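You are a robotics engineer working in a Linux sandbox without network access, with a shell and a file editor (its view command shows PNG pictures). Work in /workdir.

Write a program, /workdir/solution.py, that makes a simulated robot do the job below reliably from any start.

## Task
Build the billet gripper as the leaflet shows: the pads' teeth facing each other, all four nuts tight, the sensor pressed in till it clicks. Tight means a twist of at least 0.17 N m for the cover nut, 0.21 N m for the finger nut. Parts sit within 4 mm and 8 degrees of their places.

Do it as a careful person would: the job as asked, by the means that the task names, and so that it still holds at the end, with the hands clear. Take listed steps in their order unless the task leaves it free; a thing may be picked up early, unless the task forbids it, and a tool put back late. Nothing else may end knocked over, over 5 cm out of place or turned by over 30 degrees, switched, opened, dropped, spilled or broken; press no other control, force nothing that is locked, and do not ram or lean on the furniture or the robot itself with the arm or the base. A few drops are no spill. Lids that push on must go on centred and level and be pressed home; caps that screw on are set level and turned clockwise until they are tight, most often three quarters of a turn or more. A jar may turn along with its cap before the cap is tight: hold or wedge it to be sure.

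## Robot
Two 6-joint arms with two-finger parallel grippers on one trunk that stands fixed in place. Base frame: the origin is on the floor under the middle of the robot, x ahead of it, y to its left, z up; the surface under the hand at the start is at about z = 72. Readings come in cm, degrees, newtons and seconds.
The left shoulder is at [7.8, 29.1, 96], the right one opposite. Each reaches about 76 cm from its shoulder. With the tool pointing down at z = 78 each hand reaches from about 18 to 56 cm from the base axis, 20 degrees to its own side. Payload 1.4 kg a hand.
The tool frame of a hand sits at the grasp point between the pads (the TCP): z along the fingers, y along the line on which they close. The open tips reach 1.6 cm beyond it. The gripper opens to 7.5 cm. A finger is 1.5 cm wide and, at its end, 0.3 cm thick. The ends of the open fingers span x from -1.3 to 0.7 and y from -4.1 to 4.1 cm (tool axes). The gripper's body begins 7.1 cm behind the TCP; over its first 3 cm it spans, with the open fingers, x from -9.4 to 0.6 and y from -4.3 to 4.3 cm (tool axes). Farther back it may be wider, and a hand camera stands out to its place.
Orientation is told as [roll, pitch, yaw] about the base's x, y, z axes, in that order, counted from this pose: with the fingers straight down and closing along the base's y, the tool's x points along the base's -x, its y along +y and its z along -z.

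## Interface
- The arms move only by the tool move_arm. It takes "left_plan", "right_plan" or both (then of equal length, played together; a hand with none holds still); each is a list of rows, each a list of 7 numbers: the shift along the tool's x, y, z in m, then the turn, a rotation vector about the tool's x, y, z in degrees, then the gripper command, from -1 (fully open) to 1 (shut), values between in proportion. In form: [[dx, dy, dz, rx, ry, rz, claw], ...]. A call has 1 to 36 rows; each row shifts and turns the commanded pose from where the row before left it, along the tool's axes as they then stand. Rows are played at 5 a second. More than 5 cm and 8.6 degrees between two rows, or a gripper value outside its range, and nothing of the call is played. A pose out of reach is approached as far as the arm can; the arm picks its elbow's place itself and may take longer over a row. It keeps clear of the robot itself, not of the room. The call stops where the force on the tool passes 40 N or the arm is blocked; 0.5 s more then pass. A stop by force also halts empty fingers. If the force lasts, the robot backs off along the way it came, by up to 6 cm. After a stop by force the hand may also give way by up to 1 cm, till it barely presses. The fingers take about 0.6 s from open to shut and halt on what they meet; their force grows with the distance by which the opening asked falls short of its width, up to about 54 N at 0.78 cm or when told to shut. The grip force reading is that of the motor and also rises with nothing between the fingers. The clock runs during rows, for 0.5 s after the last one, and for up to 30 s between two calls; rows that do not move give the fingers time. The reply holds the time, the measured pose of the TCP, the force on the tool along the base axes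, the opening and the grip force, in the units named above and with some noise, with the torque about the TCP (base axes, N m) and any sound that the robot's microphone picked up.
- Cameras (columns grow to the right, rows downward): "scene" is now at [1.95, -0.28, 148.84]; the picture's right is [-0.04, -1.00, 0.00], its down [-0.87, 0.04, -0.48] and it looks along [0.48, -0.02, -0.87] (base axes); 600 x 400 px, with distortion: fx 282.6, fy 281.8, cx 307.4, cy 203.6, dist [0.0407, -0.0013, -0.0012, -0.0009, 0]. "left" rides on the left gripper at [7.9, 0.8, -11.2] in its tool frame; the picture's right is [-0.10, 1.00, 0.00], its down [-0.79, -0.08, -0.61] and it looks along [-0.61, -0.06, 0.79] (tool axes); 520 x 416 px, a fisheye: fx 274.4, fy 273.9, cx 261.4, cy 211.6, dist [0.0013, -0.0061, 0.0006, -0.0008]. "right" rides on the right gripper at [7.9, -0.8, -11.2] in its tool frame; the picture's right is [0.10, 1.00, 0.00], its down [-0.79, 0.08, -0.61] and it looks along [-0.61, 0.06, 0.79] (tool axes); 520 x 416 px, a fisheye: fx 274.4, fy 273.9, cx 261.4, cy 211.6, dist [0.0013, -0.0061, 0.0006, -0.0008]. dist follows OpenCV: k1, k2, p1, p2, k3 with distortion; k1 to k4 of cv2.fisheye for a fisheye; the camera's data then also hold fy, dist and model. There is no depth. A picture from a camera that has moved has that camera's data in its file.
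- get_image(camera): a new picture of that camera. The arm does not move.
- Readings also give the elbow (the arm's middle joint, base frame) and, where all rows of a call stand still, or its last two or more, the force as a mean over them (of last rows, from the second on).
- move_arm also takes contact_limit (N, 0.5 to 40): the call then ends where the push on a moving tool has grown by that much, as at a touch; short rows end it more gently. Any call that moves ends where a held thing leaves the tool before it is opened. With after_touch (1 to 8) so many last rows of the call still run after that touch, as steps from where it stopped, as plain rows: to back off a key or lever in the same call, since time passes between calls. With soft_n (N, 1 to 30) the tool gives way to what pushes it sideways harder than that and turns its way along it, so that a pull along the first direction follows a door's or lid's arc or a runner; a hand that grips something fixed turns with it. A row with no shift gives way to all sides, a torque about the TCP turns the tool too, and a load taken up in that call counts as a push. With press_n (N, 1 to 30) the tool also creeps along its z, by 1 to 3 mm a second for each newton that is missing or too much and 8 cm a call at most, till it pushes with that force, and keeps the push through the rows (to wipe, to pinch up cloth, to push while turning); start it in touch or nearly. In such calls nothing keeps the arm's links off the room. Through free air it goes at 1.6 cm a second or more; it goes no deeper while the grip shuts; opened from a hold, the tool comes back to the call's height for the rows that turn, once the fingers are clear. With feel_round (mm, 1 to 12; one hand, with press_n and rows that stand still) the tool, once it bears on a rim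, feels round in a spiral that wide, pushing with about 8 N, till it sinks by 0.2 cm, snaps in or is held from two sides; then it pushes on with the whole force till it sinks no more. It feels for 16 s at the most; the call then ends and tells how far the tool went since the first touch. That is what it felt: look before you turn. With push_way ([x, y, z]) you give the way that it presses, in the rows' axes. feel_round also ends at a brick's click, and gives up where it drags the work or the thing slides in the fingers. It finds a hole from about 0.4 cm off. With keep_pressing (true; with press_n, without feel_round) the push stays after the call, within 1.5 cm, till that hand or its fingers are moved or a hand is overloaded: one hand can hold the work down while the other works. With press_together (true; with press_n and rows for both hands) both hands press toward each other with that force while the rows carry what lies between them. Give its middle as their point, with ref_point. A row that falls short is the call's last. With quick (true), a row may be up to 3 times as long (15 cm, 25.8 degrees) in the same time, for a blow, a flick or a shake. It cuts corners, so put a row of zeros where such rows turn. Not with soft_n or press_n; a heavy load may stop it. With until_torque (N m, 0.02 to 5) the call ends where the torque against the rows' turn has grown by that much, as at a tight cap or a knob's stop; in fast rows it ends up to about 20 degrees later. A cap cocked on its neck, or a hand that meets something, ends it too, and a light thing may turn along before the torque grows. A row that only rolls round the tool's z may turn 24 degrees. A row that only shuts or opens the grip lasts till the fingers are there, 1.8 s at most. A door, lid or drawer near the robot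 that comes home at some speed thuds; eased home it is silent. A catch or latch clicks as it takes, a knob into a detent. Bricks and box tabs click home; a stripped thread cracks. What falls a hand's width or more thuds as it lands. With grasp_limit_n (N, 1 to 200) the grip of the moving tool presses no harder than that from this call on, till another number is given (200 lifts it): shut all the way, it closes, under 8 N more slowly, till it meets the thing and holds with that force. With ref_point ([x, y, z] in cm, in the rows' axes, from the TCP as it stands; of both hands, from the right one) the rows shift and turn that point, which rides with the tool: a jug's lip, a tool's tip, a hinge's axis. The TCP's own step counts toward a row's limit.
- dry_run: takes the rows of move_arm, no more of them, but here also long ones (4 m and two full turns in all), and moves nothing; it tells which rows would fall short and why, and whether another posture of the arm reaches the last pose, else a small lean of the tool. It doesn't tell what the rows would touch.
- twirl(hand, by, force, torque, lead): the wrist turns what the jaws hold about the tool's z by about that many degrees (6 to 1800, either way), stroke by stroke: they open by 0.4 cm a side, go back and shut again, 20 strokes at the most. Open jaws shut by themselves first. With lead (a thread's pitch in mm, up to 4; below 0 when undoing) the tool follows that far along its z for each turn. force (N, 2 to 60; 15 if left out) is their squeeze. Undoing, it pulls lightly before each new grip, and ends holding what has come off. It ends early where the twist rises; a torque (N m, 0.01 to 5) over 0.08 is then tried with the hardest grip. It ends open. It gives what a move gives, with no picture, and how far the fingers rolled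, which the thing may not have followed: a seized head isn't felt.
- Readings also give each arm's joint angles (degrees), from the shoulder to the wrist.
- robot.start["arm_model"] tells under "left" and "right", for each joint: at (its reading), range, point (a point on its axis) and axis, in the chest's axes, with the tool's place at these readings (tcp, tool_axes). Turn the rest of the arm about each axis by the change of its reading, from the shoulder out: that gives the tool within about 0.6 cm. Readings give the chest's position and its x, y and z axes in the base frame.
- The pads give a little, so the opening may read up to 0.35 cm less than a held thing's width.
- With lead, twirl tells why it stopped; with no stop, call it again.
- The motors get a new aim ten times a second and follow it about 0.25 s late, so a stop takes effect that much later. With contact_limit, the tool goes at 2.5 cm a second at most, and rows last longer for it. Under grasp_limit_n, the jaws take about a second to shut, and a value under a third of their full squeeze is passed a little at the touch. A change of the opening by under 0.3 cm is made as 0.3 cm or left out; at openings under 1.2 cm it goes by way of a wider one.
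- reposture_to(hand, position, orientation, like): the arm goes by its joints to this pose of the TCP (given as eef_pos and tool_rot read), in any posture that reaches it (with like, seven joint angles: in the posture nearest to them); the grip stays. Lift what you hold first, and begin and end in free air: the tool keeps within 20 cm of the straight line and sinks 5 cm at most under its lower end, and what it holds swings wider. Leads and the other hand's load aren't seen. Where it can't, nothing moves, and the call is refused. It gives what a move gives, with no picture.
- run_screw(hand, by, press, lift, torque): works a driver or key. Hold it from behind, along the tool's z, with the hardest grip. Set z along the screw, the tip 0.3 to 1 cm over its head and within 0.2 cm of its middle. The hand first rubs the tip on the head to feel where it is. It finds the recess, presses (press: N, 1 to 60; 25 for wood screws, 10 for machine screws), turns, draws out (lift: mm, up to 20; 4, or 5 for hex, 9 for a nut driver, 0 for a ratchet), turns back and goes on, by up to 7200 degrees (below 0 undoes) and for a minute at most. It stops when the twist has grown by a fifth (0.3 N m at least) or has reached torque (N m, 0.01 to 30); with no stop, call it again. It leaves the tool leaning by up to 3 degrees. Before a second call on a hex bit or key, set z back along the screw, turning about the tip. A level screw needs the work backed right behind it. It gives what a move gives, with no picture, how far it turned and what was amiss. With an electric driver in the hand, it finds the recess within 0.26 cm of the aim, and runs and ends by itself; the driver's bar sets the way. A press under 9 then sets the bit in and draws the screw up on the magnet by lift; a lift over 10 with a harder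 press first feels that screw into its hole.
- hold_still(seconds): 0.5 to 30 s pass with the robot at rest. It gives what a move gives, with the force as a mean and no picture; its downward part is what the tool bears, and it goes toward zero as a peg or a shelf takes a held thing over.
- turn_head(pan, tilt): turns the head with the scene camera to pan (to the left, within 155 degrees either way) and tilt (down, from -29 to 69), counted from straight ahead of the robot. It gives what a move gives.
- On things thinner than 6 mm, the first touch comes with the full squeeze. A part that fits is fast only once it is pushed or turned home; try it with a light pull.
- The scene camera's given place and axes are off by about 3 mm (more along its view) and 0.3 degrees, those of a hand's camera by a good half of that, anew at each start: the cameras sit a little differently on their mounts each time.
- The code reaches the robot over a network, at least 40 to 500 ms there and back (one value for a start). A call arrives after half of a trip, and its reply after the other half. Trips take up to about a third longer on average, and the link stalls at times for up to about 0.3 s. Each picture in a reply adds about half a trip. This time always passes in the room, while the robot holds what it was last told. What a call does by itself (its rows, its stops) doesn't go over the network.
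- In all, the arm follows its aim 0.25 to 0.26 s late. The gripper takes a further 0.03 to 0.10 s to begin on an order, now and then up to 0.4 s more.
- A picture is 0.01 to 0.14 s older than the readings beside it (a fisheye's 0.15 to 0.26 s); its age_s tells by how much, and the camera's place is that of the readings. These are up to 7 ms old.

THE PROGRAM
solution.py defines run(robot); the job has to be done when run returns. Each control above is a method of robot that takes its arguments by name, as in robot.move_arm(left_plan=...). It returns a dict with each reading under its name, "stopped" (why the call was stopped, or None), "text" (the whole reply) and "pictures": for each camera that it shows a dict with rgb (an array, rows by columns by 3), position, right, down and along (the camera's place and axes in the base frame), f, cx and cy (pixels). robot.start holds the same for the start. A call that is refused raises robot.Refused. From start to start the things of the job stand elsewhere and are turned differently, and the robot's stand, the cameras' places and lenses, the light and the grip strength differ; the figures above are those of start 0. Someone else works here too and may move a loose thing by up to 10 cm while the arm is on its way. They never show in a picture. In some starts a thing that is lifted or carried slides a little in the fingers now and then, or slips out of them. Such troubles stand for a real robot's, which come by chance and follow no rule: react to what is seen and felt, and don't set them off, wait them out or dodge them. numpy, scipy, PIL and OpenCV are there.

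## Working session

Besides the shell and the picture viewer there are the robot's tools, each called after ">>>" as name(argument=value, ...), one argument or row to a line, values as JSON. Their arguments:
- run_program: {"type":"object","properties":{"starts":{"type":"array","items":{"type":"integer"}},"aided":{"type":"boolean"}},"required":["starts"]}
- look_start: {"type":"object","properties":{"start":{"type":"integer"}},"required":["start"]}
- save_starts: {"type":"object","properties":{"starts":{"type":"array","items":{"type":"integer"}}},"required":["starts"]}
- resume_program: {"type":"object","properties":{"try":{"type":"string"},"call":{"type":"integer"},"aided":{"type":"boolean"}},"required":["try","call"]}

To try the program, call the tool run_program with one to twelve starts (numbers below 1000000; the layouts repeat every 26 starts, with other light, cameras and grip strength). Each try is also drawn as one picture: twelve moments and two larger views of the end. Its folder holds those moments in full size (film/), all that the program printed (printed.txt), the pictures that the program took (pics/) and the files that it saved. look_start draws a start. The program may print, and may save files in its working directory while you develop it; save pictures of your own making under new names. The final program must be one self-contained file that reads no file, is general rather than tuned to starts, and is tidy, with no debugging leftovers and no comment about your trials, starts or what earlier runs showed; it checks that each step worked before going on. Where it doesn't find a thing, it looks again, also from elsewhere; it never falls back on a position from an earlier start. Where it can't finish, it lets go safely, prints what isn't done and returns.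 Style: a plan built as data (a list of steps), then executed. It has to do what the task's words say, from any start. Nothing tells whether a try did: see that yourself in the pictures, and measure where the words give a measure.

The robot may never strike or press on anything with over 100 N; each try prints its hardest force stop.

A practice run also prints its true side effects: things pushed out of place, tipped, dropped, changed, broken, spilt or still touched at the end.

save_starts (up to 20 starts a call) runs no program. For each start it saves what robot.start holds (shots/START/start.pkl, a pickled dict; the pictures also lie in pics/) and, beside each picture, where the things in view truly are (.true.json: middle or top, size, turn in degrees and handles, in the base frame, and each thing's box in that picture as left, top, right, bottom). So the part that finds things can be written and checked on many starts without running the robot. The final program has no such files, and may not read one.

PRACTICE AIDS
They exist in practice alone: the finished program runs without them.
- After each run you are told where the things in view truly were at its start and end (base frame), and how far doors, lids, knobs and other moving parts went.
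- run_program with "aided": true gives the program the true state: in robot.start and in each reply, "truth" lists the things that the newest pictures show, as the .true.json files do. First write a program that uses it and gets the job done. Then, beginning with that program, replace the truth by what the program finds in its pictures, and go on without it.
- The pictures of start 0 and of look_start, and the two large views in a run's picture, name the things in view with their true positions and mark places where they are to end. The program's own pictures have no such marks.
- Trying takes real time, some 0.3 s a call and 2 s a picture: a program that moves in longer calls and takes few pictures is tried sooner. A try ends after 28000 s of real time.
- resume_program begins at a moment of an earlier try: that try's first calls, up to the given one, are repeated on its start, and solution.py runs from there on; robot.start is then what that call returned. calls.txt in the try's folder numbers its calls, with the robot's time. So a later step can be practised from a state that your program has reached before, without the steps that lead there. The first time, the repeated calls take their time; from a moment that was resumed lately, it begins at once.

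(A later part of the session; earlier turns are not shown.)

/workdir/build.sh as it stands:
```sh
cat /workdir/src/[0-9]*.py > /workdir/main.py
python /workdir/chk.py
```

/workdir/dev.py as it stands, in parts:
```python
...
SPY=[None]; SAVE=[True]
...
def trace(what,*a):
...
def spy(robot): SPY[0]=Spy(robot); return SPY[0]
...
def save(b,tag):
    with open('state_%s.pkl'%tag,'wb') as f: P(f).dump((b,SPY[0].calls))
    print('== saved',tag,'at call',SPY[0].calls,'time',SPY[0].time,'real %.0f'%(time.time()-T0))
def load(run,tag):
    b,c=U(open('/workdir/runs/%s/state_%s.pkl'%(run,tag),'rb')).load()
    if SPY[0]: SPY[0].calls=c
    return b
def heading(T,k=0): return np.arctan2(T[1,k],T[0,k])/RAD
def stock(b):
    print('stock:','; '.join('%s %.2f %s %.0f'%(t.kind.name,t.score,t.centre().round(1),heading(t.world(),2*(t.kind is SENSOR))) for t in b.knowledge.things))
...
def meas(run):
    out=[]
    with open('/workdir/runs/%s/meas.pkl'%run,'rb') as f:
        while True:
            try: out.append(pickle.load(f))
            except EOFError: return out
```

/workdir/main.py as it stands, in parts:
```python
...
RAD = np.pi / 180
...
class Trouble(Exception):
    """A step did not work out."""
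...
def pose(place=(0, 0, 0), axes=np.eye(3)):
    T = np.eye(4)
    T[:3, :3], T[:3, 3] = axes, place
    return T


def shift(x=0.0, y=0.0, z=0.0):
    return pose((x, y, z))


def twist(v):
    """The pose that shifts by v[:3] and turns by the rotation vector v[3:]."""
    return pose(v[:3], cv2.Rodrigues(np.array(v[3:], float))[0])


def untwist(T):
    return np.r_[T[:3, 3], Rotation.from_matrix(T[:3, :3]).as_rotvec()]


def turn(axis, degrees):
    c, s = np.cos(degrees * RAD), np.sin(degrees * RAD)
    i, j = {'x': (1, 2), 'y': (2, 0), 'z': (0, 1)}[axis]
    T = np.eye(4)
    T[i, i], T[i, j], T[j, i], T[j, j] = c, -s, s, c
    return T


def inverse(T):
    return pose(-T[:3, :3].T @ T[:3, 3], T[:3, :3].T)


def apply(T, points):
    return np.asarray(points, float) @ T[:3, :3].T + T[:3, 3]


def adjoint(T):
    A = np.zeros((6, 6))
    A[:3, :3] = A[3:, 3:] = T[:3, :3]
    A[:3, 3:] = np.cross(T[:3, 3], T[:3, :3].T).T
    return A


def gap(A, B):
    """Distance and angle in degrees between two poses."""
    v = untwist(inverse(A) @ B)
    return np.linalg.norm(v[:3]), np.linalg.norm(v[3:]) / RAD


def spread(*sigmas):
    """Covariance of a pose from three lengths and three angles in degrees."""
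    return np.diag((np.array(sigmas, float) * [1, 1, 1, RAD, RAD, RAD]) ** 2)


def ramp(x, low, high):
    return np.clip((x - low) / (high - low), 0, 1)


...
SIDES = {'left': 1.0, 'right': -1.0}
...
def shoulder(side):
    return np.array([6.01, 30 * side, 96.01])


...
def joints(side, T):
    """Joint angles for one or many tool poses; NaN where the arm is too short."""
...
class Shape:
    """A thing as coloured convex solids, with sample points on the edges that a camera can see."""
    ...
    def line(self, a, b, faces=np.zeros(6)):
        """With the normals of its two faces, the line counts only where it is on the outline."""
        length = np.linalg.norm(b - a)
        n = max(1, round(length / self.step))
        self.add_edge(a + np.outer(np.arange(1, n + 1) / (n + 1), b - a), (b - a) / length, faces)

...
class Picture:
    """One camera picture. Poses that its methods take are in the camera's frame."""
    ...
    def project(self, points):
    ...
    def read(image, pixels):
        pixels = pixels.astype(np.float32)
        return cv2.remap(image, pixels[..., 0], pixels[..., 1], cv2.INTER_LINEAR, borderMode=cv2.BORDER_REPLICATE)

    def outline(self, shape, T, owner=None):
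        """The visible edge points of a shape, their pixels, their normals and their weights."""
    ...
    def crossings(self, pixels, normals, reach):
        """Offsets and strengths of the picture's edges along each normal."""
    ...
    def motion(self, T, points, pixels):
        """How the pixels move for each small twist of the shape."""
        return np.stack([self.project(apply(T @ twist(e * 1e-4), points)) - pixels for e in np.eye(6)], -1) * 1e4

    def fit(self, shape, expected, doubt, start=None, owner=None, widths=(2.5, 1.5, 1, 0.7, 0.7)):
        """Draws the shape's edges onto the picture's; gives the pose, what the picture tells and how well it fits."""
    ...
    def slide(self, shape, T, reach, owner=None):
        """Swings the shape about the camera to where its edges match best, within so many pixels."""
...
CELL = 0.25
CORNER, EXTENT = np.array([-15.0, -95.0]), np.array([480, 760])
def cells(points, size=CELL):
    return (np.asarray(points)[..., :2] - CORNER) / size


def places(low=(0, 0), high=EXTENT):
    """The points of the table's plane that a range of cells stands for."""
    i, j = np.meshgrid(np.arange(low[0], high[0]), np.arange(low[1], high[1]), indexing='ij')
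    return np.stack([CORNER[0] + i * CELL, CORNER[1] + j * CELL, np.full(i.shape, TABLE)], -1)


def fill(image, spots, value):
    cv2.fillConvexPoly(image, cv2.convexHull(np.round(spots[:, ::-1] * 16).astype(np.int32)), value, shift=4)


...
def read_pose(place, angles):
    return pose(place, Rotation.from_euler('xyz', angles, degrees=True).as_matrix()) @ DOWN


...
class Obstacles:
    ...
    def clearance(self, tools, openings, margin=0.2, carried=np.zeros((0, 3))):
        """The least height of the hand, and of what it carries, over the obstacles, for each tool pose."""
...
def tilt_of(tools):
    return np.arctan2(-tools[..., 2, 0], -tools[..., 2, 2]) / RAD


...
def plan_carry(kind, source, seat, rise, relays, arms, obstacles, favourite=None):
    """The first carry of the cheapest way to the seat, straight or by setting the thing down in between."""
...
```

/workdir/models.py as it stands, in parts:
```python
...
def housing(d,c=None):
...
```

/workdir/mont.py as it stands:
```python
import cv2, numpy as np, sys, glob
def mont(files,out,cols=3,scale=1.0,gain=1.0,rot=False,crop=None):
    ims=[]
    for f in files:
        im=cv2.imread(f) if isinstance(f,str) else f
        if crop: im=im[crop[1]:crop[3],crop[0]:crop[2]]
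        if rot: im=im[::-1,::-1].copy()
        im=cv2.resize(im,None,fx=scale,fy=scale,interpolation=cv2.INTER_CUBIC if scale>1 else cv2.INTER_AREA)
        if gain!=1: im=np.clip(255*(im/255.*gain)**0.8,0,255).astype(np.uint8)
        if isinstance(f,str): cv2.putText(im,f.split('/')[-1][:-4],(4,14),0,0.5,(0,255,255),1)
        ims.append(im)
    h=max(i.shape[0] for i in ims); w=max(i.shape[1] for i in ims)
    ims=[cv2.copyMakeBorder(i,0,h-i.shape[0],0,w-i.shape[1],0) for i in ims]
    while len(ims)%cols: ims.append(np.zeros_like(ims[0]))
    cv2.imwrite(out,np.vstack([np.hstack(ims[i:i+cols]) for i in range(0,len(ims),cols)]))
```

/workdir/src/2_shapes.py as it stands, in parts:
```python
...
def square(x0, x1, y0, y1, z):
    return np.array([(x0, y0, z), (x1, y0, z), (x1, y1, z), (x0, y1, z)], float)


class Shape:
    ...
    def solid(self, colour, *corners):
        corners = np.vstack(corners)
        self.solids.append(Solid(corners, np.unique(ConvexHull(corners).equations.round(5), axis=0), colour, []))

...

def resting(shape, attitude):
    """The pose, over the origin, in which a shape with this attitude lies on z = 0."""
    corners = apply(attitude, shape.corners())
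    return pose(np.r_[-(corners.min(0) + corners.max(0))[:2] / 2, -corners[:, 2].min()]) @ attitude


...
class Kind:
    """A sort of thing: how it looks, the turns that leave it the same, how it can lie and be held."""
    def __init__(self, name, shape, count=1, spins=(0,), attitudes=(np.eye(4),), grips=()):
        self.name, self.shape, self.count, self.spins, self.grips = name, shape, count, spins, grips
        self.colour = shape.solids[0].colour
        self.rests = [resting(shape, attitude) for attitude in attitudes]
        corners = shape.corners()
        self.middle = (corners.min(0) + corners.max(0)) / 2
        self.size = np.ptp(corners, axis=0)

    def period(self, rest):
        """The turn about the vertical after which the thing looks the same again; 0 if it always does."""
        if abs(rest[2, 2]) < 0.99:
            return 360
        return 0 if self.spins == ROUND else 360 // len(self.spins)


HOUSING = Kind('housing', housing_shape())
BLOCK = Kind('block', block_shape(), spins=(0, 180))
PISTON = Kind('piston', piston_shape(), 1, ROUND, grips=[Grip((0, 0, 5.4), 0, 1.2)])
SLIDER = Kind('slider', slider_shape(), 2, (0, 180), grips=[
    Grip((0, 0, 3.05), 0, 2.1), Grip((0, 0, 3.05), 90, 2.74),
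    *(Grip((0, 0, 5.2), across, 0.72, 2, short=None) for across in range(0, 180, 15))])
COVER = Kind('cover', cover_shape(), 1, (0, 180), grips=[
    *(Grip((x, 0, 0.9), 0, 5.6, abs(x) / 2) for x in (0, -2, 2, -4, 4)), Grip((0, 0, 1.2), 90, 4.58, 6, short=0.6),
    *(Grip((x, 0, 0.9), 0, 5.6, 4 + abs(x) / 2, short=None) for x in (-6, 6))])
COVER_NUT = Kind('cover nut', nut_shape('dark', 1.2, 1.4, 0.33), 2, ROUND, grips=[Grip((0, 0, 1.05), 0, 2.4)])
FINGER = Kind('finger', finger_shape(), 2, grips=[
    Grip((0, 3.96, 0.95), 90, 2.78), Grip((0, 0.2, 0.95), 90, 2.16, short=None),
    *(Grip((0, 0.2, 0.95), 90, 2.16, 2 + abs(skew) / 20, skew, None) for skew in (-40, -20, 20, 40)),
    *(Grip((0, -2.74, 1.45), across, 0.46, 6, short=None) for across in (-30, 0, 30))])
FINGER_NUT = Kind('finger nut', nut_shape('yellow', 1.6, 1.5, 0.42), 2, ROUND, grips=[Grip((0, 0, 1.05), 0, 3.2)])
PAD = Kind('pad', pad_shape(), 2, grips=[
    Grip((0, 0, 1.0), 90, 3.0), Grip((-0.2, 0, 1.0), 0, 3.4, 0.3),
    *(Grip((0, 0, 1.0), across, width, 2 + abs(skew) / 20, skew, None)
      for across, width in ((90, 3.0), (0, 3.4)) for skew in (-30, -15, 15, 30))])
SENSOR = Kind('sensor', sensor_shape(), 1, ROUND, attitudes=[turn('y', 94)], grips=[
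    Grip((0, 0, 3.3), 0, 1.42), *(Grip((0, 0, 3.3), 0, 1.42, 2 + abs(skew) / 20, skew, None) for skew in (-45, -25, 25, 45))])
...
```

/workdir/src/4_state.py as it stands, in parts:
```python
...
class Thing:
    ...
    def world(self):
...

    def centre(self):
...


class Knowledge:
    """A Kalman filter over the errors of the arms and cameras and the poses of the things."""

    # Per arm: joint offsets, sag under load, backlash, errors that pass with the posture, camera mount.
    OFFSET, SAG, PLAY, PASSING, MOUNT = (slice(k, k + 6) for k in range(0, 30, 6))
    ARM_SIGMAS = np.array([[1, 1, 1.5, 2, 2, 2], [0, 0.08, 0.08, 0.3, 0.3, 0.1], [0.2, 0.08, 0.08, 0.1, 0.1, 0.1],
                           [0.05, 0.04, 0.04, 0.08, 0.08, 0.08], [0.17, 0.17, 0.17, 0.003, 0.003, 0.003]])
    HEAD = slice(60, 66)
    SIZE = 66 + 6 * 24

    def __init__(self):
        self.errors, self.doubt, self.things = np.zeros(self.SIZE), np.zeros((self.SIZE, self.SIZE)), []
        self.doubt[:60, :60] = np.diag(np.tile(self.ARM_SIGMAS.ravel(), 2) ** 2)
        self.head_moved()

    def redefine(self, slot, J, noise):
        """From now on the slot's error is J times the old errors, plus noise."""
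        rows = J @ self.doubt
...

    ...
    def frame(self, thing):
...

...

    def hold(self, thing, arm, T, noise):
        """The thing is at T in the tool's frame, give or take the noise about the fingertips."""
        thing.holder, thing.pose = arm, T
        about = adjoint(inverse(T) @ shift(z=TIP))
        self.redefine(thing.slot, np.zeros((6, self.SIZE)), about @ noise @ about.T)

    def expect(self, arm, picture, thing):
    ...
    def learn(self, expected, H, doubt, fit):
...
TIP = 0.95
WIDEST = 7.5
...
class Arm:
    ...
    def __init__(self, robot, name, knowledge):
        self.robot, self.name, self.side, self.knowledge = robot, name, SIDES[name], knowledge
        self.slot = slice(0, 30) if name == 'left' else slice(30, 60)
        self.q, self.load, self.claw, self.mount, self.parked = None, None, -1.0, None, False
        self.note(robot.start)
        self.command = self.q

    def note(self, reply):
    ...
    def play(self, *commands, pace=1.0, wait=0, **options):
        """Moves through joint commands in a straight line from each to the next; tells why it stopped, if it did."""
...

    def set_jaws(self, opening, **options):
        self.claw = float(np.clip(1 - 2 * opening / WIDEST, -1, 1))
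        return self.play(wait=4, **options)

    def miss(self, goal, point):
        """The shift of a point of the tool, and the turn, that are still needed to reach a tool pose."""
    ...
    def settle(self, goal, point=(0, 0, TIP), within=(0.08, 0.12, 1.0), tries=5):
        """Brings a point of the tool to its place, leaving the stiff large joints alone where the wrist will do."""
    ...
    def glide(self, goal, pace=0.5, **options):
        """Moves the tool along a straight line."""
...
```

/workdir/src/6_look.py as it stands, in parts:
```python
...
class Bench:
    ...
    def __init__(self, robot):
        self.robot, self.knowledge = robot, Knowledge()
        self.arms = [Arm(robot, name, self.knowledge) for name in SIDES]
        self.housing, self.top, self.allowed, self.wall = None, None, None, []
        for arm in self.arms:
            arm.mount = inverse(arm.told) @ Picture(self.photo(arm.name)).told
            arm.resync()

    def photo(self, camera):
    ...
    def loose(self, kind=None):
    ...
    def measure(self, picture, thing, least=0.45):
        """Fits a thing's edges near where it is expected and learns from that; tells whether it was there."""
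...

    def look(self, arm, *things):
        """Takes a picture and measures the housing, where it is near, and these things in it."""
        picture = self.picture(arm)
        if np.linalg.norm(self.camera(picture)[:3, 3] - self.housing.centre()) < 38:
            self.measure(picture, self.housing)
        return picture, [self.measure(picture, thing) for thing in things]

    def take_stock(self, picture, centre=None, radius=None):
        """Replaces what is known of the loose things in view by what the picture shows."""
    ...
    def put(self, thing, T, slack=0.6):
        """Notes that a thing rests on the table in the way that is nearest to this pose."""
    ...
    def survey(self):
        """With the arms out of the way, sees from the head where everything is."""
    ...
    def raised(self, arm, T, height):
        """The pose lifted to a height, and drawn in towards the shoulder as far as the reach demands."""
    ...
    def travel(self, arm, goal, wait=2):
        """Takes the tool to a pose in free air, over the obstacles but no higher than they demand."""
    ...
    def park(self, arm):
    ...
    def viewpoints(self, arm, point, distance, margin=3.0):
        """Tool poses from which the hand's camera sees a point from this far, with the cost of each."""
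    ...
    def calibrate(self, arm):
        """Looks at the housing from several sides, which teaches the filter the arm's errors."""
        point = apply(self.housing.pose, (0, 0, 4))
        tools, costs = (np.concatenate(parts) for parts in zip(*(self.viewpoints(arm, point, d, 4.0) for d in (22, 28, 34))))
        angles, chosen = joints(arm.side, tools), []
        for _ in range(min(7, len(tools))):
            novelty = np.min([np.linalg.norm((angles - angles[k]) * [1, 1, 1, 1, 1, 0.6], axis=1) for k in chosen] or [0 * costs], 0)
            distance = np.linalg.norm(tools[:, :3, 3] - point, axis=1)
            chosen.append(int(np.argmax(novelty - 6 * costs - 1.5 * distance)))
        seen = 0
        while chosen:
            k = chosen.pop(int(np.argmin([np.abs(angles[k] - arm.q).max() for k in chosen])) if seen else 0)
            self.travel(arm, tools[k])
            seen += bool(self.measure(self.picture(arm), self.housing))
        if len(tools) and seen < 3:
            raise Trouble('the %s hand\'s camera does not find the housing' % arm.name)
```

View /workdir/v/a.png

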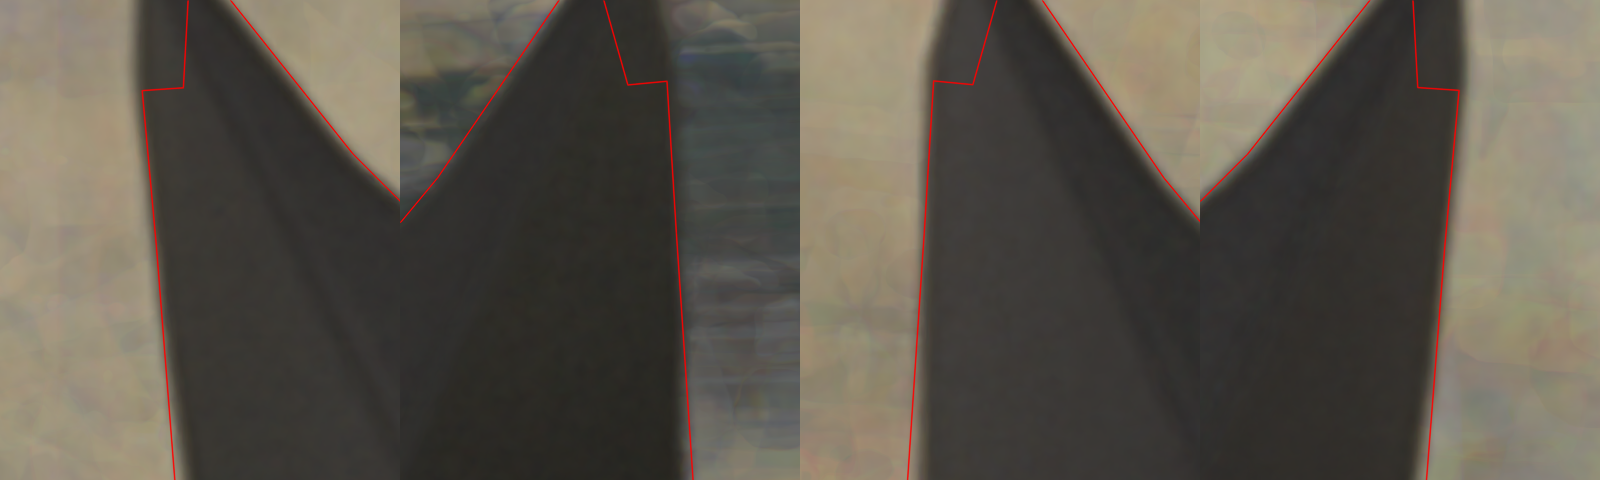

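```bash
cd /workdir && cat > t10.py <<'E'
from dev import *
PICS=[]
for i in range(26):
    s=pickle.load(open(f'shots/{i}/start.pkl','rb'))
    for n in SIDES:
        p=Picture(s['pictures'][n]); told=read_pose(s[n+'_eef_pos'],s[n+'_tool_rot']); PICS.append((i,n,p,inverse(p.told)@told))
P=np.array([(-5.6,.1,-3),(-3.4,.05,-1),(-1.3,0,.9),(-.45,0,1.6),(.5,0,1.6),(.6,.3,1.6),(.7,.35,1.1),(.7,.65,-1),(.7,1.3,-3)])
free=[(0,1),(1,1),(2,1),(3,1),(4,1),(4,0),(5,0),(5,1),(6,1),(7,1),(8,1)]
def shape(P):
    s=Shape(0.08)
    for g in (1,-1):
        Q=(P+[0,3.75,0])*[1,g,1]
        for a,b in zip(Q,Q[1:]): s.line(a,b)
    return s
doubt=spread(.13,.13,.3,.17,.17,.17)
F={}
for it in range(5):
    sh=shape(P); E=[]; AtA=np.zeros((len(free),)*2); Atb=np.zeros(len(free))
    for i,n,p,M in PICS:
        A=adjoint(inverse(M)); D=A@doubt@A.T
        f=max([p.fit(sh,M,D,st,None,(4,2.5,1.5,1,.7,.7)) for st in (None,p.slide(sh,M,10))],key=lambda f:f.quality) if it==0 else p.fit(sh,M,D,F[i,n],None,(1,.7,.7))
        F[i,n]=f.pose
        e=untwist(M@inverse(f.pose)); E.append(np.r_[e[:3],e[3:]/RAD,f.quality])
        pts,px,nr,w=p.outline(sh,f.pose); assert len(pts)==len(sh.points)
        o,st=p.crossings(px,nr,4); pull=st*np.exp(-.5*(o/1.)**2); tot=pull.sum(1); r=(pull*o).sum(1)/np.maximum(tot,1e-9); W=w*tot/(tot+.25)/.7**2
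        J=np.einsum('nij,ni->nj',p.motion(f.pose,pts,px),nr); S=[]
        for a,b in free:
            Q=P.copy(); Q[a,b]+=1e-5; S.append(((p.project(apply(f.pose,shape(Q).points))-px)*nr).sum(1)*1e5)
        S=np.array(S).T; Pi=np.linalg.inv(D); away=untwist(inverse(M)@f.pose)
        Hjj=J.T@(J*W[:,None])+Pi; Hjs=J.T@(S*W[:,None]); gj=J.T@(W*r)-Pi@away
        AtA+=S.T@(S*W[:,None])-Hjs.T@np.linalg.solve(Hjj,Hjs); Atb+=S.T@(W*r)-Hjs.T@np.linalg.solve(Hjj,gj)
    d=np.linalg.solve(AtA+np.eye(len(free))*100,Atb)
    for (a,b),x in zip(free,d): P[a,b]+=x
    E=np.array(E); print(E.mean(0),E.std(0))
np.set_printoptions(precision=3); print(P); print(E[:8].round(2)); print(np.sqrt(np.diag(np.linalg.inv(f.told+Pi))))
acc={}
for i,n,p,M in PICS:
    T=F[i,n]
    for g in (1,-1):
        c=np.array([.5,g*3.9,1.6]); u=p.project(apply(T,c)); k=np.linalg.norm(apply(M,c))/np.linalg.norm(apply(T,c))
        gx,gy=np.meshgrid(np.arange(-25,25,.125),np.arange(-8,52,.125))
        im=cv2.remap(p.rgb,(u[0]+gx*k).astype('f'),(u[1]+gy*k).astype('f'),cv2.INTER_CUBIC)
        acc.setdefault((n,g),[]).append((im,(p.project(apply(T,(P+[0,3.75,0])*[1,g,1]))-u)/k))
out=[]
for k,v in acc.items():
    im=np.clip(np.median([a for a,_ in v],0)[:,:,::-1]*1.3,0,255).astype(np.uint8).copy(); U=(np.mean([u for _,u in v],0)+[25,8])*8
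    cv2.polylines(im,[np.round(U*16).astype(np.int32)],False,(0,0,255),1,cv2.LINE_AA,4); out.append(im)
cv2.imwrite('v/a.png',np.hstack(out))
E
python t10.py
```

```text
[ 0.05 -0.02  0.23  0.29  0.04  0.06  0.49] [0.1  0.09 0.23 0.06 0.06 0.12 0.03]
[ 0.04 -0.08  0.05  0.16  0.06  0.05  0.62] [0.11 0.1  0.23 0.05 0.06 0.09 0.02]
[ 0.04 -0.13  0.1   0.13  0.06  0.04  0.65] [0.11 0.1  0.23 0.05 0.06 0.09 0.02]
[ 0.04 -0.15  0.13  0.15  0.06  0.04  0.68] [0.11 0.1  0.23 0.05 0.06 0.1  0.02]
[ 0.04 -0.14  0.02  0.13  0.07  0.03  0.73] [0.11 0.1  0.24 0.05 0.1  0.16 0.02]
[[-5.6    0.482 -3.   ]
 [-3.4    0.26  -1.   ]
 [-1.3    0.081  0.9  ]
 [-0.45   0.056  1.6  ]
 [ 0.72   0.025  1.6  ]
 [ 0.774  0.282  1.6  ]
 [ 0.7    0.446  1.1  ]
 [ 0.7    0.812 -1.   ]
 [ 0.7    1.634 -3.   ]]
[[-0.01 -0.06  0.02  0.15  0.08 -0.25  0.7 ]
 [ 0.24 -0.24 -0.3   0.17  0.05 -0.04  0.75]
 [ 0.04 -0.19 -0.25  0.23  0.17 -0.08  0.71]
 [ 0.19 -0.2   0.14  0.17  0.03  0.21  0.74]
 [-0.01 -0.    0.69  0.17  0.12 -0.1   0.66]
 [ 0.06 -0.02  0.04  0.07 -0.05  0.05  0.76]
 [ 0.05 -0.26  0.17  0.23  0.21 -0.14  0.71]
 [ 0.14 -0.24 -0.15  0.08  0.02  0.13  0.73]]
[0.01  0.008 0.022 0.002 0.002 0.002]
```

```bash
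cd /workdir && python - <<'E'
s=open('t10.py').read()
s=s.replace("for it in range(5):","for it in range(8):")
s=s.replace("P=np.array([(-5.6,.1,-3),(-3.4,.05,-1),(-1.3,0,.9),(-.45,0,1.6),(.5,0,1.6),(.6,.3,1.6),(.7,.35,1.1),(.7,.65,-1),(.7,1.3,-3)])",
"P=np.array([(-5.6,.45,-3),(-3.4,.25,-1),(-1.3,.08,.9),(-.45,.05,1.6),(.52,0.03,1.6),(.56,.28,1.6),(.7,.37,1.0),(.7,.73,-1),(.7,1.5,-3)])")
s=s.replace("free=[(0,1),(1,1),(2,1),(3,1),(4,1),(4,0),(5,0),(5,1),(6,1),(7,1),(8,1)]","free=[(0,1),(1,1),(2,1),(3,1),(4,1),(5,1),(6,1),(7,1),(8,1)]")
s=s.replace("    E=np.array(E); print","    E=np.array(E); m=E.mean(0); P[4:6,0]+=(m[1]-m[3]*RAD*15)*1.0; P[:,1]+=m[2]*.1; print")
open('t10.py','w').write(s)
E
python t10.py
```

```text
[ 0.04 -0.07 -0.07 -0.02  0.07  0.02  0.72] [0.11 0.1  0.24 0.05 0.13 0.14 0.02]
[ 0.04 -0.04  0.07 -0.02  0.07  0.02  0.72] [0.11 0.1  0.24 0.05 0.15 0.13 0.02]
[ 0.04 -0.    0.07 -0.04  0.07  0.02  0.72] [0.11 0.1  0.24 0.05 0.17 0.12 0.02]
[ 0.04  0.03  0.08 -0.03  0.07  0.02  0.73] [0.11 0.1  0.24 0.05 0.18 0.12 0.02]
[0.04 0.04 0.08 0.01 0.07 0.02 0.73] [0.11 0.1  0.24 0.05 0.18 0.12 0.02]
[0.04 0.02 0.06 0.03 0.07 0.02 0.73] [0.11 0.1  0.24 0.05 0.17 0.12 0.02]
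[ 0.04 -0.    0.04  0.02  0.07  0.02  0.73] [0.11 0.1  0.24 0.05 0.16 0.12 0.02]
[ 0.04 -0.02  0.04 -0.    0.07  0.02  0.73] [0.11 0.1  0.24 0.05 0.15 0.12 0.02]
[[-5.6    0.441 -3.   ]
 [-3.4    0.21  -1.   ]
 [-1.3    0.037  0.9  ]
 [-0.45   0.028  1.6  ]
 [ 0.493  0.027  1.6  ]
 [ 0.533  0.278  1.6  ]
 [ 0.7    0.304  1.   ]
 [ 0.7    0.619 -1.   ]
 [ 0.7    1.387 -3.   ]]
[[-0.03  0.07  0.05  0.03  0.16 -0.2   0.7 ]
 [ 0.23 -0.12 -0.27  0.02  0.02 -0.08  0.75]
 [ 0.03 -0.06 -0.23  0.08  0.23 -0.04  0.72]
 [ 0.19 -0.08  0.17  0.02 -0.01  0.16  0.74]
 [-0.01  0.12  0.72  0.03  0.19 -0.08  0.66]
 [ 0.06  0.11  0.07 -0.07 -0.1  -0.02  0.76]
 [ 0.04 -0.13  0.19  0.09  0.28 -0.09  0.72]
 [ 0.14 -0.12 -0.13 -0.07 -0.03  0.05  0.73]]
[0.01  0.008 0.023 0.002 0.002 0.002]
```

```bash
cd /workdir && python - <<'E'
import re
def sub(f,a,b,n=1):
    s=open(f).read(); assert a in s,(f,a); open(f,'w').write(s.replace(a,b,n))
sub('src/2_shapes.py','''def resting(shape''','''def fingertips_shape():
    """The outline of the wide open fingers as the hand's own camera sees it."""
    s = Shape(0.08)
    outline = np.array([(-5.6, 4.19, -3), (-3.4, 3.96, -1), (-1.3, 3.79, 0.9), (-0.45, 3.78, 1.6), (0.49, 3.78, 1.6),
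                        (0.53, 4.03, 1.6), (0.7, 4.055, 1), (0.7, 4.37, -1), (0.7, 5.14, -3)])
    for line in (outline, outline * [1, -1, 1]):
        s.solid('dark', line[2:6] + [0, 0, -0.05], line[2:6].mean(0) + [0, 0, -0.5])
        for a, b in zip(line, line[1:]):
            s.line(a, b)
    return s


def resting(shape''')
sub('src/2_shapes.py','''        s.solid('dark', line[2:6] + [0, 0, -0.05], line[2:6].mean(0) + [0, 0, -0.5])
''','')
sub('src/2_shapes.py','''        self.colour = shape.solids[0].colour
        self.rests = [resting(shape, attitude) for attitude in attitudes]
        corners = shape.corners()
''','''        self.colour = shape.solids[0].colour
        self.rests = [resting(shape, attitude) for attitude in attitudes]
        corners = shape.corners()
''')
sub('src/2_shapes.py','''HOUSING = Kind(''','''FINGERTIPS = fingertips_shape()
HOUSING = Kind(''')
sub('src/4_state.py','[0.17, 0.17, 0.17, 0.003, 0.003, 0.003]','[0.13, 0.13, 0.35, 0.003, 0.003, 0.003]')
sub('src/4_state.py','''    def hold(self, thing, arm, T, noise):
        """The thing is at T in the tool's frame, give or take the noise about the fingertips."""
        thing.holder, thing.pose = arm, T
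        about = adjoint(inverse(T) @ shift(z=TIP))
        self.redefine(thing.slot, np.zeros((6, self.SIZE)), about @ noise @ about.T)
''','''    def hold(self, thing, arm, meant, held, noise):
        """The jaws, meant to stand at a pose, have centred and squared the thing; in their plane it has stayed put."""
        (tool, tool_J), tips, kept = self.tool(arm), shift(z=TIP), np.array([1, 0, 1, 0, 1, 0])
        J = kept[:, None] * adjoint(inverse(tool @ tips)) @ (self.frame(thing)[1] - tool_J)
        off = twist(kept * untwist(inverse(tool @ tips) @ meant @ tips))
        thing.holder, thing.pose = arm, tips @ off @ inverse(held @ tips)
        about = adjoint(inverse(thing.pose) @ tips)
        self.redefine(thing.slot, about @ J, about @ noise @ about.T)

    def loosen(self, thing, noise):
        """A held thing may have slid in the jaws by this much."""
        about = adjoint(inverse(thing.pose) @ shift(z=TIP))
        self.doubt[thing.slot, thing.slot] += about @ noise @ about.T

    def expect_fingertips(self, arm):
        camera = arm.mount @ twist(self.errors[arm.slot][self.MOUNT])
        H = np.zeros((6, self.SIZE))
        H[:, arm.slot][:, self.MOUNT] = -adjoint(camera)
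        return inverse(camera), H, H @ self.doubt @ H.T + spread(0.06, 0.04, 0.06, 0.4, 0.4, 0.4)
''')
sub('src/6_look.py','''    def look(self, arm, *things):''','''    def measure_mount(self, picture):
        """Learns from the open fingertips how the camera sits on its hand."""
        picture.screens = []
        expected, H, doubt = self.knowledge.expect_fingertips(picture.arm)
        fit = max((picture.fit(FINGERTIPS, expected, doubt, start, None, (4, 2.5, 1.5, 1, 0.7, 0.7))
                   for start in (None, picture.slide(FINGERTIPS, expected, 10))), key=lambda fit: fit.quality)
        if fit.quality > 0.55:
            self.knowledge.learn(expected, H, doubt, fit)

    def look(self, arm, *things):''')
sub('src/6_look.py','''            arm.mount = inverse(arm.told) @ Picture(self.photo(arm.name)).told
''','''            picture = self.picture(arm)
            arm.mount = inverse(arm.told) @ picture.told
            self.measure_mount(picture)
''')
sub('src/6_look.py','''            seen += bool(self.measure(self.picture(arm), self.housing))''','''            picture = self.picture(arm)
            if seen < 3:
                self.measure_mount(picture)
            seen += bool(self.measure(picture, self.housing))''')
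sub('src/4_state.py',"return self.play(wait=4, **options)","return self.play(wait=2, **options)")
E
cat > src/7_fit.py <<'E'

# ---------------------------------------------------------------- handling the parts

class Fitter(Bench):
    """Fetches the parts and fits them."""

    def __init__(self, robot):
        super().__init__(robot)
        self.built = {}

    def seat(self, step):
        return self.built[step.support].pose @ step.seat

    # -------- choosing

    def free_spots(self, thing, count=10):
        """Poses on the bare table, clear of everything else, in which a thing could be set down."""
        kind = thing.kind
        taken = np.zeros(EXTENT, np.uint8)
        for other in self.knowledge.things:
            if other is not thing and other.holder is None:
                fill(taken, cells(apply(other.pose, other.kind.shape.corners())), 1)
        fill(taken, cells(apply(self.housing.pose, square(-9.5, 5.5, -12, 12, 0))), 1)
        width = cv2.distanceTransform((self.top & (taken == 0)).astype(np.uint8), cv2.DIST_L2, 5) * CELL
        points, rest = places()[::4, ::4].reshape(-1, 3), kind.rests[0]
        spare = width[::4, ::4].ravel() - np.linalg.norm(np.ptp(apply(rest, kind.shape.corners()), axis=0)[:2]) / 2
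        reach = np.array([np.linalg.norm((points - shoulder(arm.side))[:, :2], axis=1) for arm in self.arms])
        merit = np.minimum(spare, 4) - 0.15 * np.abs(reach.min(0) - 38) - 0.3 * np.maximum(reach.max(0) - 54, 0) * (reach.max(0) < 66)
        merit[(spare < 1.5) | (points[:, 0] < 22)] = -np.inf
        spots = []
        while len(spots) < count and np.isfinite(merit.max()):
            spots.append(points[merit.argmax()])
            merit[np.linalg.norm(points - spots[-1], axis=1) < 8] = -np.inf
        return [shift(*spot[:2], self.housing.pose[2, 3]) @ turn('z', heading) @ rest
                for spot in spots for heading in range(0, kind.period(rest), 20) or [0]]

    def plan(self, thing, step, favourite=None):
        obstacles = self.obstacles(thing)
        carry = plan_carry(thing.kind, thing.pose, self.seat(step), step.rise, [], self.arms, obstacles, favourite)
        if carry is None or carry.cost > 7:
            carry = plan_carry(thing.kind, thing.pose, self.seat(step), step.rise, self.free_spots(thing),
                               self.arms, obstacles, favourite)
        return carry

    def choose(self, step):
        things = sorted(self.loose(step.kind), key=lambda thing: -thing.score)
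        things = things[:step.kind.count - sum(thing.kind is step.kind for thing in self.built.values())]
        carries = [(thing, self.plan(thing, step)) for thing in things]
        carries = [(thing, carry) for thing, carry in carries if carry]
        if not carries:
            raise Trouble('no %s is within reach' % step.kind.name)
        return min(carries, key=lambda pair: pair[1].cost)

    # -------- picking up and setting down

    def inspect(self, arm, point, then):
        """Looks closely, and from well above, at what lies round a point."""
        tools, costs = (np.concatenate(parts) for parts in zip(*(self.viewpoints(arm, point, d) for d in (21, 26, 32))))
        if not len(tools):
            raise Trouble('the %s hand cannot get a view' % arm.name)
        rays = (tools @ arm.mount)[:, :3, 3] - point
        distance = np.linalg.norm(rays, axis=1)
        detour = np.abs(joints(arm.side, tools) - joints(arm.side, then)).max(1)
        arm.claw = -1.0
        self.travel(arm, tools[np.argmin(0.5 * costs + detour / 30 + distance / 8 + 8 * ramp(rays[:, 2] / distance, 0.8, 0.2))])
        picture, _ = self.look(arm)
        self.take_stock(picture, point, 17)
        return picture

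    def pick(self, thing, carry):
        """Takes hold of a thing and lifts it; tells whether it was still where it had been seen."""
        arm, grasp = carry.arm, carry.grasp
        relative = inverse(thing.pose) @ carry.source.tool
        arm.open_to(max(carry.source.opening, 4.5) if self.obstacles().clearance(
            (shift(z=2.5) @ carry.source.tool)[None], 4.5) > 0.5 else carry.source.opening)
        self.travel(arm, shift(z=2.5) @ carry.source.tool)
        if not self.look(arm, thing)[1][0]:
            return False
        if self.other(arm).load is None and gap(thing.pose @ relative, carry.source.tool)[0] > 1:
            return False
        arm.open_to(carry.source.opening)
        arm.settle(shift(z=2.2) @ thing.pose @ relative, within=(0.12, 0.4, 2.0))
        if not self.look(arm, thing)[1][0]:
            return False
        arm.glide(shift(z=0.1) @ thing.pose @ relative)
        arm.settle(thing.pose @ relative, within=(0.08, 0.1, 1.5), tries=3)
        meant = thing.pose @ relative
        trace('pick miss', arm.miss(meant, (0, 0, TIP)) * [1, 1, 1, 57, 57, 57])
        arm.set_jaws(0)
        trace('closed', arm.opening, grasp.grip.width)
        if not -0.45 < arm.opening - grasp.grip.width < 0.25:
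            arm.set_jaws(carry.source.opening)
            self.withdraw(arm)
            return False
        swung = 1 + abs(grasp.grip.skew) / 4
        self.knowledge.hold(thing, arm, meant, grasp.held, spread(0.03 * swung, 0.02, 0.03 * swung, 0.5, 0.7 * swung, 0.5))
        arm.load, arm.width = thing, arm.opening
        self.withdraw(arm, 2.5)
        self.check_load(arm)
        return True

    def withdraw(self, arm, height=3.0):
        tool = arm.tool()
        why = arm.glide(self.raised(arm, tool, tool[2, 3] + height), wait=2)
        if why:
            raise Trouble('the %s hand was stopped: %s' % (arm.name, why))

    def check_load(self, arm, *others):
        """Measures the held thing, allowing for more slip if it is not where it was."""
        thing = arm.load
        if arm.opening < arm.width - 0.3:
            raise Trouble('the %s has slipped out of the hand' % thing.kind.name)
        picture, _ = self.look(arm, *others)
        for slip in (0, 0.1, 0.4):
            self.knowledge.loosen(thing, spread(slip, 0, slip, 0, 25 * slip, 0))
            if self.measure(picture, thing) is not False:
                return
        raise Trouble('the %s is not seen in the hand' % thing.kind.name)

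    def let_go(self, arm, opening):
        arm.play(arm.q)
        arm.set_jaws(opening)
        arm.load = None

    def set_down(self, carry):
        arm, thing = carry.arm, carry.arm.load
        self.travel(arm, shift(z=3) @ carry.target.thing @ inverse(thing.pose))
        self.check_load(arm)
        goal = carry.target.thing @ inverse(thing.pose)
        arm.glide(shift(z=0.5) @ goal)
        arm.glide(shift(z=-0.15) @ goal, pace=0.1)
        where = thing.world()
        self.let_go(arm, carry.target.opening)
        self.put(thing, where, 0.2)
        self.withdraw(arm)

    def fetch(self, step):
        """Gets a part into a hand that can take it to its seat."""
        for _ in range(12):
            thing, carry = self.choose(step)
            trace('carry', step.name, carry.arm.name, carry.cost, 'final' if carry.final else 'relay', carry.grasp.grip, tilt_of(carry.source.tool), tilt_of(carry.target.tool))
            picture = self.inspect(carry.arm, thing.centre(), carry.source.tool)
            if thing not in self.loose() or not self.measure(picture, thing):
                continue
            carry = self.plan(thing, step, carry.arm)
            if carry and self.pick(thing, carry):
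                if carry.final:
                    return carry
                self.set_down(carry)
        raise Trouble('the %s could not be picked up' % step.kind.name)
E
cat > src/9_steps.py <<'E'

# ---------------------------------------------------------------- the plan

def at(x, y, z, heading=0):
    return shift(x, y, z) @ turn('z', heading)


# The seat is counted in the support's frame; `rise` is how far over it the part first meets the work.
Step = namedtuple('Step', 'name kind support seat rise')
STEPS = [
    Step('piston', PISTON, 'housing', at(0, 0, 2.6), 3.86),
    Step('left slider', SLIDER, 'housing', at(0, 3.95, 4.45, 90), 2.01),
    Step('right slider', SLIDER, 'housing', at(0, -3.95, 4.45, 90), 2.01),
    Step('cover', COVER, 'housing', at(0, 0, 6.46, 90), 3.6),
    Step('left cover nut', COVER_NUT, 'housing', at(0, 8.62, 7.46), 1.1),
    Step('right cover nut', COVER_NUT, 'housing', at(0, -8.62, 7.46), 1.1),
    Step('left finger', FINGER, 'left slider', at(0, 3.96, 3.05, 180), 2.55),
    Step('right finger', FINGER, 'right slider', at(0, 3.96, 3.05, 180), 2.55),
    Step('left finger nut', FINGER_NUT, 'left slider', at(0, 0, 4.55), 1.05),
    Step('right finger nut', FINGER_NUT, 'right slider', at(0, 0, 4.55), 1.05),
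    Step('left pad', PAD, 'left finger', at(0.41, -3.695, 0.55, 0), 1.15),
    Step('right pad', PAD, 'right finger', at(-0.41, -3.695, 0.55, 180), 1.15),
    Step('sensor', SENSOR, 'housing', at(-4.09, -8.22, 4.08), 1.76),
]
E
python - <<'E'
def sub(f,a,b,n=1):
    s=open(f).read(); assert a in s,(f,a); open(f,'w').write(s.replace(a,b,n))
sub('/workdir/src/4_state.py','''    def set_jaws(self, opening, **options):
        self.claw = float(np.clip(1 - 2 * opening / WIDEST, -1, 1))
''','''    def open_to(self, opening):
        """Sets the jaws' opening for the moves that follow."""
        self.claw = float(np.clip(1 - 2 * opening / WIDEST, -1, 1))

    def set_jaws(self, opening, **options):
        self.open_to(opening)
''')
sub('/workdir/src/4_state.py','''        self.note(robot.start)
''','''        self.width = 0.0
        self.note(robot.start)
''')
sub('/workdir/dev.py',"def heading(T,k=0)",'''def fresh(robot):
    b=Fitter(robot); b.survey(); b.built['housing']=b.housing; stock(b)
    for a in b.arms: b.calibrate(a); b.park(a)
    print(b.housing.pose[:3,3],heading(b.housing.pose),[b.knowledge.errors[a.slot][[0,1,2,3,4,5,24,25,26]] for a in b.arms])
    return b
def tru(b,name):
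    for t in SPY[0].truth or []:
        if name in t['name']: print('   TRUE',t['name'],t['centre'],t['yaw'],t['tilt'])
def heading(T,k=0)''')
E
sh build.sh
cat > solution.py <<'E'
import sys; sys.path.insert(0,'/workdir')
from dev import *
def run(robot):
    robot=spy(robot); b=fresh(robot); save(b,'cal')
    c=b.fetch(STEPS[0]); print(c.arm.load.centre()); tru(b,'piston'); save(b,'held')
E
```

```text
(no output)
```

>>> run_program(
  starts=[0],
  aided=true,
)

```text
start 0: the program ran to its end; ended at 90 s after 54 calls; force stops 0; side effects: bg piston is still touched; picture: runs/011_start0/film.png
truly, at the start (base frame, cm): wedge piston middle [43.3, 30.2, 75.4], turned 148.0 degrees; cover plate middle [57.0, 30.2, 72.5], turned -58.0 degrees; jaw slider middle [47.1, -27.3, 74.8], turned -29.0 degrees; gripper finger middle [39.0, 17.6, 72.8], turned 94.0 degrees; toothed pad middle [33.6, -4.4, 72.8], turned -162.0 degrees; jaw slider middle [72.5, -29.4, 74.8], turned -133.0 degrees; gripper finger middle [40.1, 24.7, 72.8], turned -99.0 degrees; toothed pad middle [56.7, -36.6, 72.8], turned -154.0 degrees; cover nut middle [62.9, -18.6, 72.7], turned 8.0 degrees; finger nut middle [29.8, -33.5, 72.7], turned 145.0 degrees; cover nut middle [34.5, 11.5, 72.7], turned -35.0 degrees; finger nut middle [35.8, -32.0, 72.7], turned 116.0 degrees; jaw sensor middle [28.8, -19.5, 72.8], turned -141.0 degrees; short billet middle [39.8, -57.5, 73.6], turned -87.0 degrees; short billet middle [39.8, -66.0, 73.6], turned -94.0 degrees; short billet middle [52.8, -57.5, 73.6], turned 88.0 degrees
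truly, at the end (base frame, cm): wedge piston middle [42.7, 30.2, 77.2], turned 148.0 degrees; cover plate middle [57.0, 30.2, 72.5], turned -58.0 degrees; jaw slider middle [47.1, -27.3, 74.8], turned -29.0 degrees; gripper finger middle [39.0, 17.6, 72.8], turned 94.0 degrees; toothed pad middle [33.6, -4.4, 72.8], turned -162.0 degrees; jaw slider middle [72.5, -29.4, 74.8], turned -133.0 degrees; gripper finger middle [40.1, 24.7, 72.8], turned -99.0 degrees; toothed pad middle [56.7, -36.6, 72.8], turned -154.0 degrees; cover nut middle [62.9, -18.6, 72.7], turned 8.0 degrees; finger nut middle [29.8, -33.5, 72.7], turned 145.0 degrees; cover nut middle [34.5, 11.5, 72.7], turned -35.0 degrees; finger nut middle [35.8, -32.0, 72.7], turned 116.0 degrees; jaw sensor middle [28.8, -19.5, 72.8], turned -141.0 degrees; short billet middle [39.8, -57.5, 73.6], turned -87.0 degrees; short billet middle [39.8, -66.0, 73.6], turned -94.0 degrees; short billet middle [52.8, -57.5, 73.6], turned 88.0 degrees
  #9 head sees housing q0.74 n211 blur 5.0 surprise 1.1
stock: housing 1.00 [50.9 -0.9 76.3] 0; finger nut 0.85 [ 35.9 -32.   72.8] 0; finger nut 0.84 [ 29.9 -33.5  72.8] 0; pad 0.82 [33.9 -4.4 72.9] 17; cover 0.82 [56.9 30.3 72.6] 122; pad 0.81 [ 57.2 -36.4  72.9] 25; piston 0.79 [43.3 30.3 75.5] 0; cover nut 0.76 [34.3 11.6 72.8] 0; finger 0.75 [39.  17.7 72.9] 94; block 0.74 [ 47.  -34.   73.1] -1; slider 0.73 [ 47.3 -27.4  74.9] 154; cover nut 0.72 [ 62.9 -18.4  72.8] 0; finger 0.71 [40.1 24.8 72.9] -98; sensor 0.65 [ 28.7 -19.3  72.9] 131; slider 0.63 [ 72.7 -29.1  74.9] 57; block 0.51 [ 72.6 -20.8  73.1] 75; block 0.46 [73.5 18.1 73.1] 7
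  #11 l sees housing q0.73 n618 blur 31.3 surprise 1.7
  #13 l sees housing q0.72 n564 blur 4.3 surprise 2.1
  #15 l sees housing q0.72 n471 blur 2.4 surprise 2.4
  #17 l sees housing q0.74 n548 blur 2.6 surprise 1.7
  #19 l sees housing q0.74 n466 blur 2.0 surprise 1.6
  #21 l sees housing q0.72 n326 blur 1.5 surprise 2.3
  #23 l sees housing q0.73 n582 blur 1.4 surprise 2.3
  #26 r sees housing q0.72 n622 blur 30.2 surprise 1.9
  #28 r sees housing q0.74 n586 blur 3.2 surprise 2.2
  #30 r sees housing q0.73 n492 blur 3.6 surprise 2.1
  #32 r sees housing q0.71 n569 blur 2.7 surprise 2.9
  #34 r sees housing q0.70 n556 blur 1.9 surprise 1.3
  #36 r sees housing q0.76 n600 blur 1.4 surprise 3.1
  #38 r sees housing q0.71 n362 blur 1.2 surprise 3.2
[51.24 -1.24 71.96] -0.20284610803689937 [array([ 0.71, -0.31, -0.15, -1.55,  0.64, -3.18, -0.13,  0.1 ,  0.04]), array([-0.15,  0.16, -0.15, -0.57,  0.31, -1.59,  0.26, -0.13, -0.27])]
== saved cal at call 39 time 74.2 real 33
#39 carry piston left 0.25 final Grip(point=(0, 0, 5.4), across=0, width=1.2, cost=0, skew=0, short=0) 20.0 19.99
  #41 l sees piston q0.68 n80 blur 10.2 surprise 3.0
  #43 l sees piston q0.68 n101 blur 1.8 surprise 4.4
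  #47 l sees piston q0.68 n103 blur 1.5 surprise 5.6
#51 pick miss [-0.07  0.1  -0.02 -0.22  0.44  0.45]
#52 closed 1.09 1.2
  #54 l sees piston(held) q0.66 n84 blur 1.4 surprise 2.4
[43.41 30.06 76.96]
   TRUE wedge piston [42.7, 30.2, 77.2] 148.0 1
== saved held at call 54 time 89.8 real 39
```

```bash
cd /workdir && python -c "
from mont import *
mont(sorted(glob.glob('runs/011_start0/m/*piston*')),'v/a.png',cols=4,scale=1.2)
from dev import *
for m in meas('011_start0')[-5:]: print(m['c'],m['kind'],m['q'],m['cmd']-m['q'],m['T'][:3,3])
"; tail -22 runs/011_start0/calls.txt | cut -c1-200
```

```text
38 housing [  1.83  32.36  98.72  35.82  41.46 -70.82] [-0.2   0.76  0.07 -0.01 -0.54 -0.19] [ -0.06 -13.12  32.67]
41 piston [ -0.81  26.19 105.63  39.82  89.03   2.96] [-0.32  0.81 -0.1  -0.05  0.25 -0.19] [ 0.16 -7.76 23.3 ]
43 piston [ -0.69  25.34 115.31  20.78  89.22   3.33] [-0.01  0.56  0.6  -0.5   0.15 -0.16] [-0.12 -8.01 19.02]
47 piston [ -0.77  25.53 115.91  19.5   89.52   3.24] [ 0.07 -0.8   0.   -0.18  0.72 -0.06] [-0.27 -7.79 18.8 ]
54 piston [ -0.69  25.84 116.33  19.69  89.58   2.67] [-0.02 -1.49 -0.8   0.11  0.06  0.02] [-0.25 -5.86 17.45]
33 60.9 s move_arm
34 60.9 s get_image
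35 64.4 s move_arm
36 64.5 s get_image
37 69.0 s move_arm
38 69.0 s get_image
39 74.2 s move_arm
40 78.1 s move_arm
41 78.1 s get_image
42 81.0 s move_arm
43 81.0 s get_image
44 82.4 s move_arm
45 83.1 s move_arm
46 83.9 s move_arm
47 83.9 s get_image
48 85.0 s move_arm
49 85.7 s move_arm
50 86.5 s move_arm
51 87.2 s move_arm
52 88.4 s move_arm
53 89.8 s move_arm
54 89.8 s get_image
```

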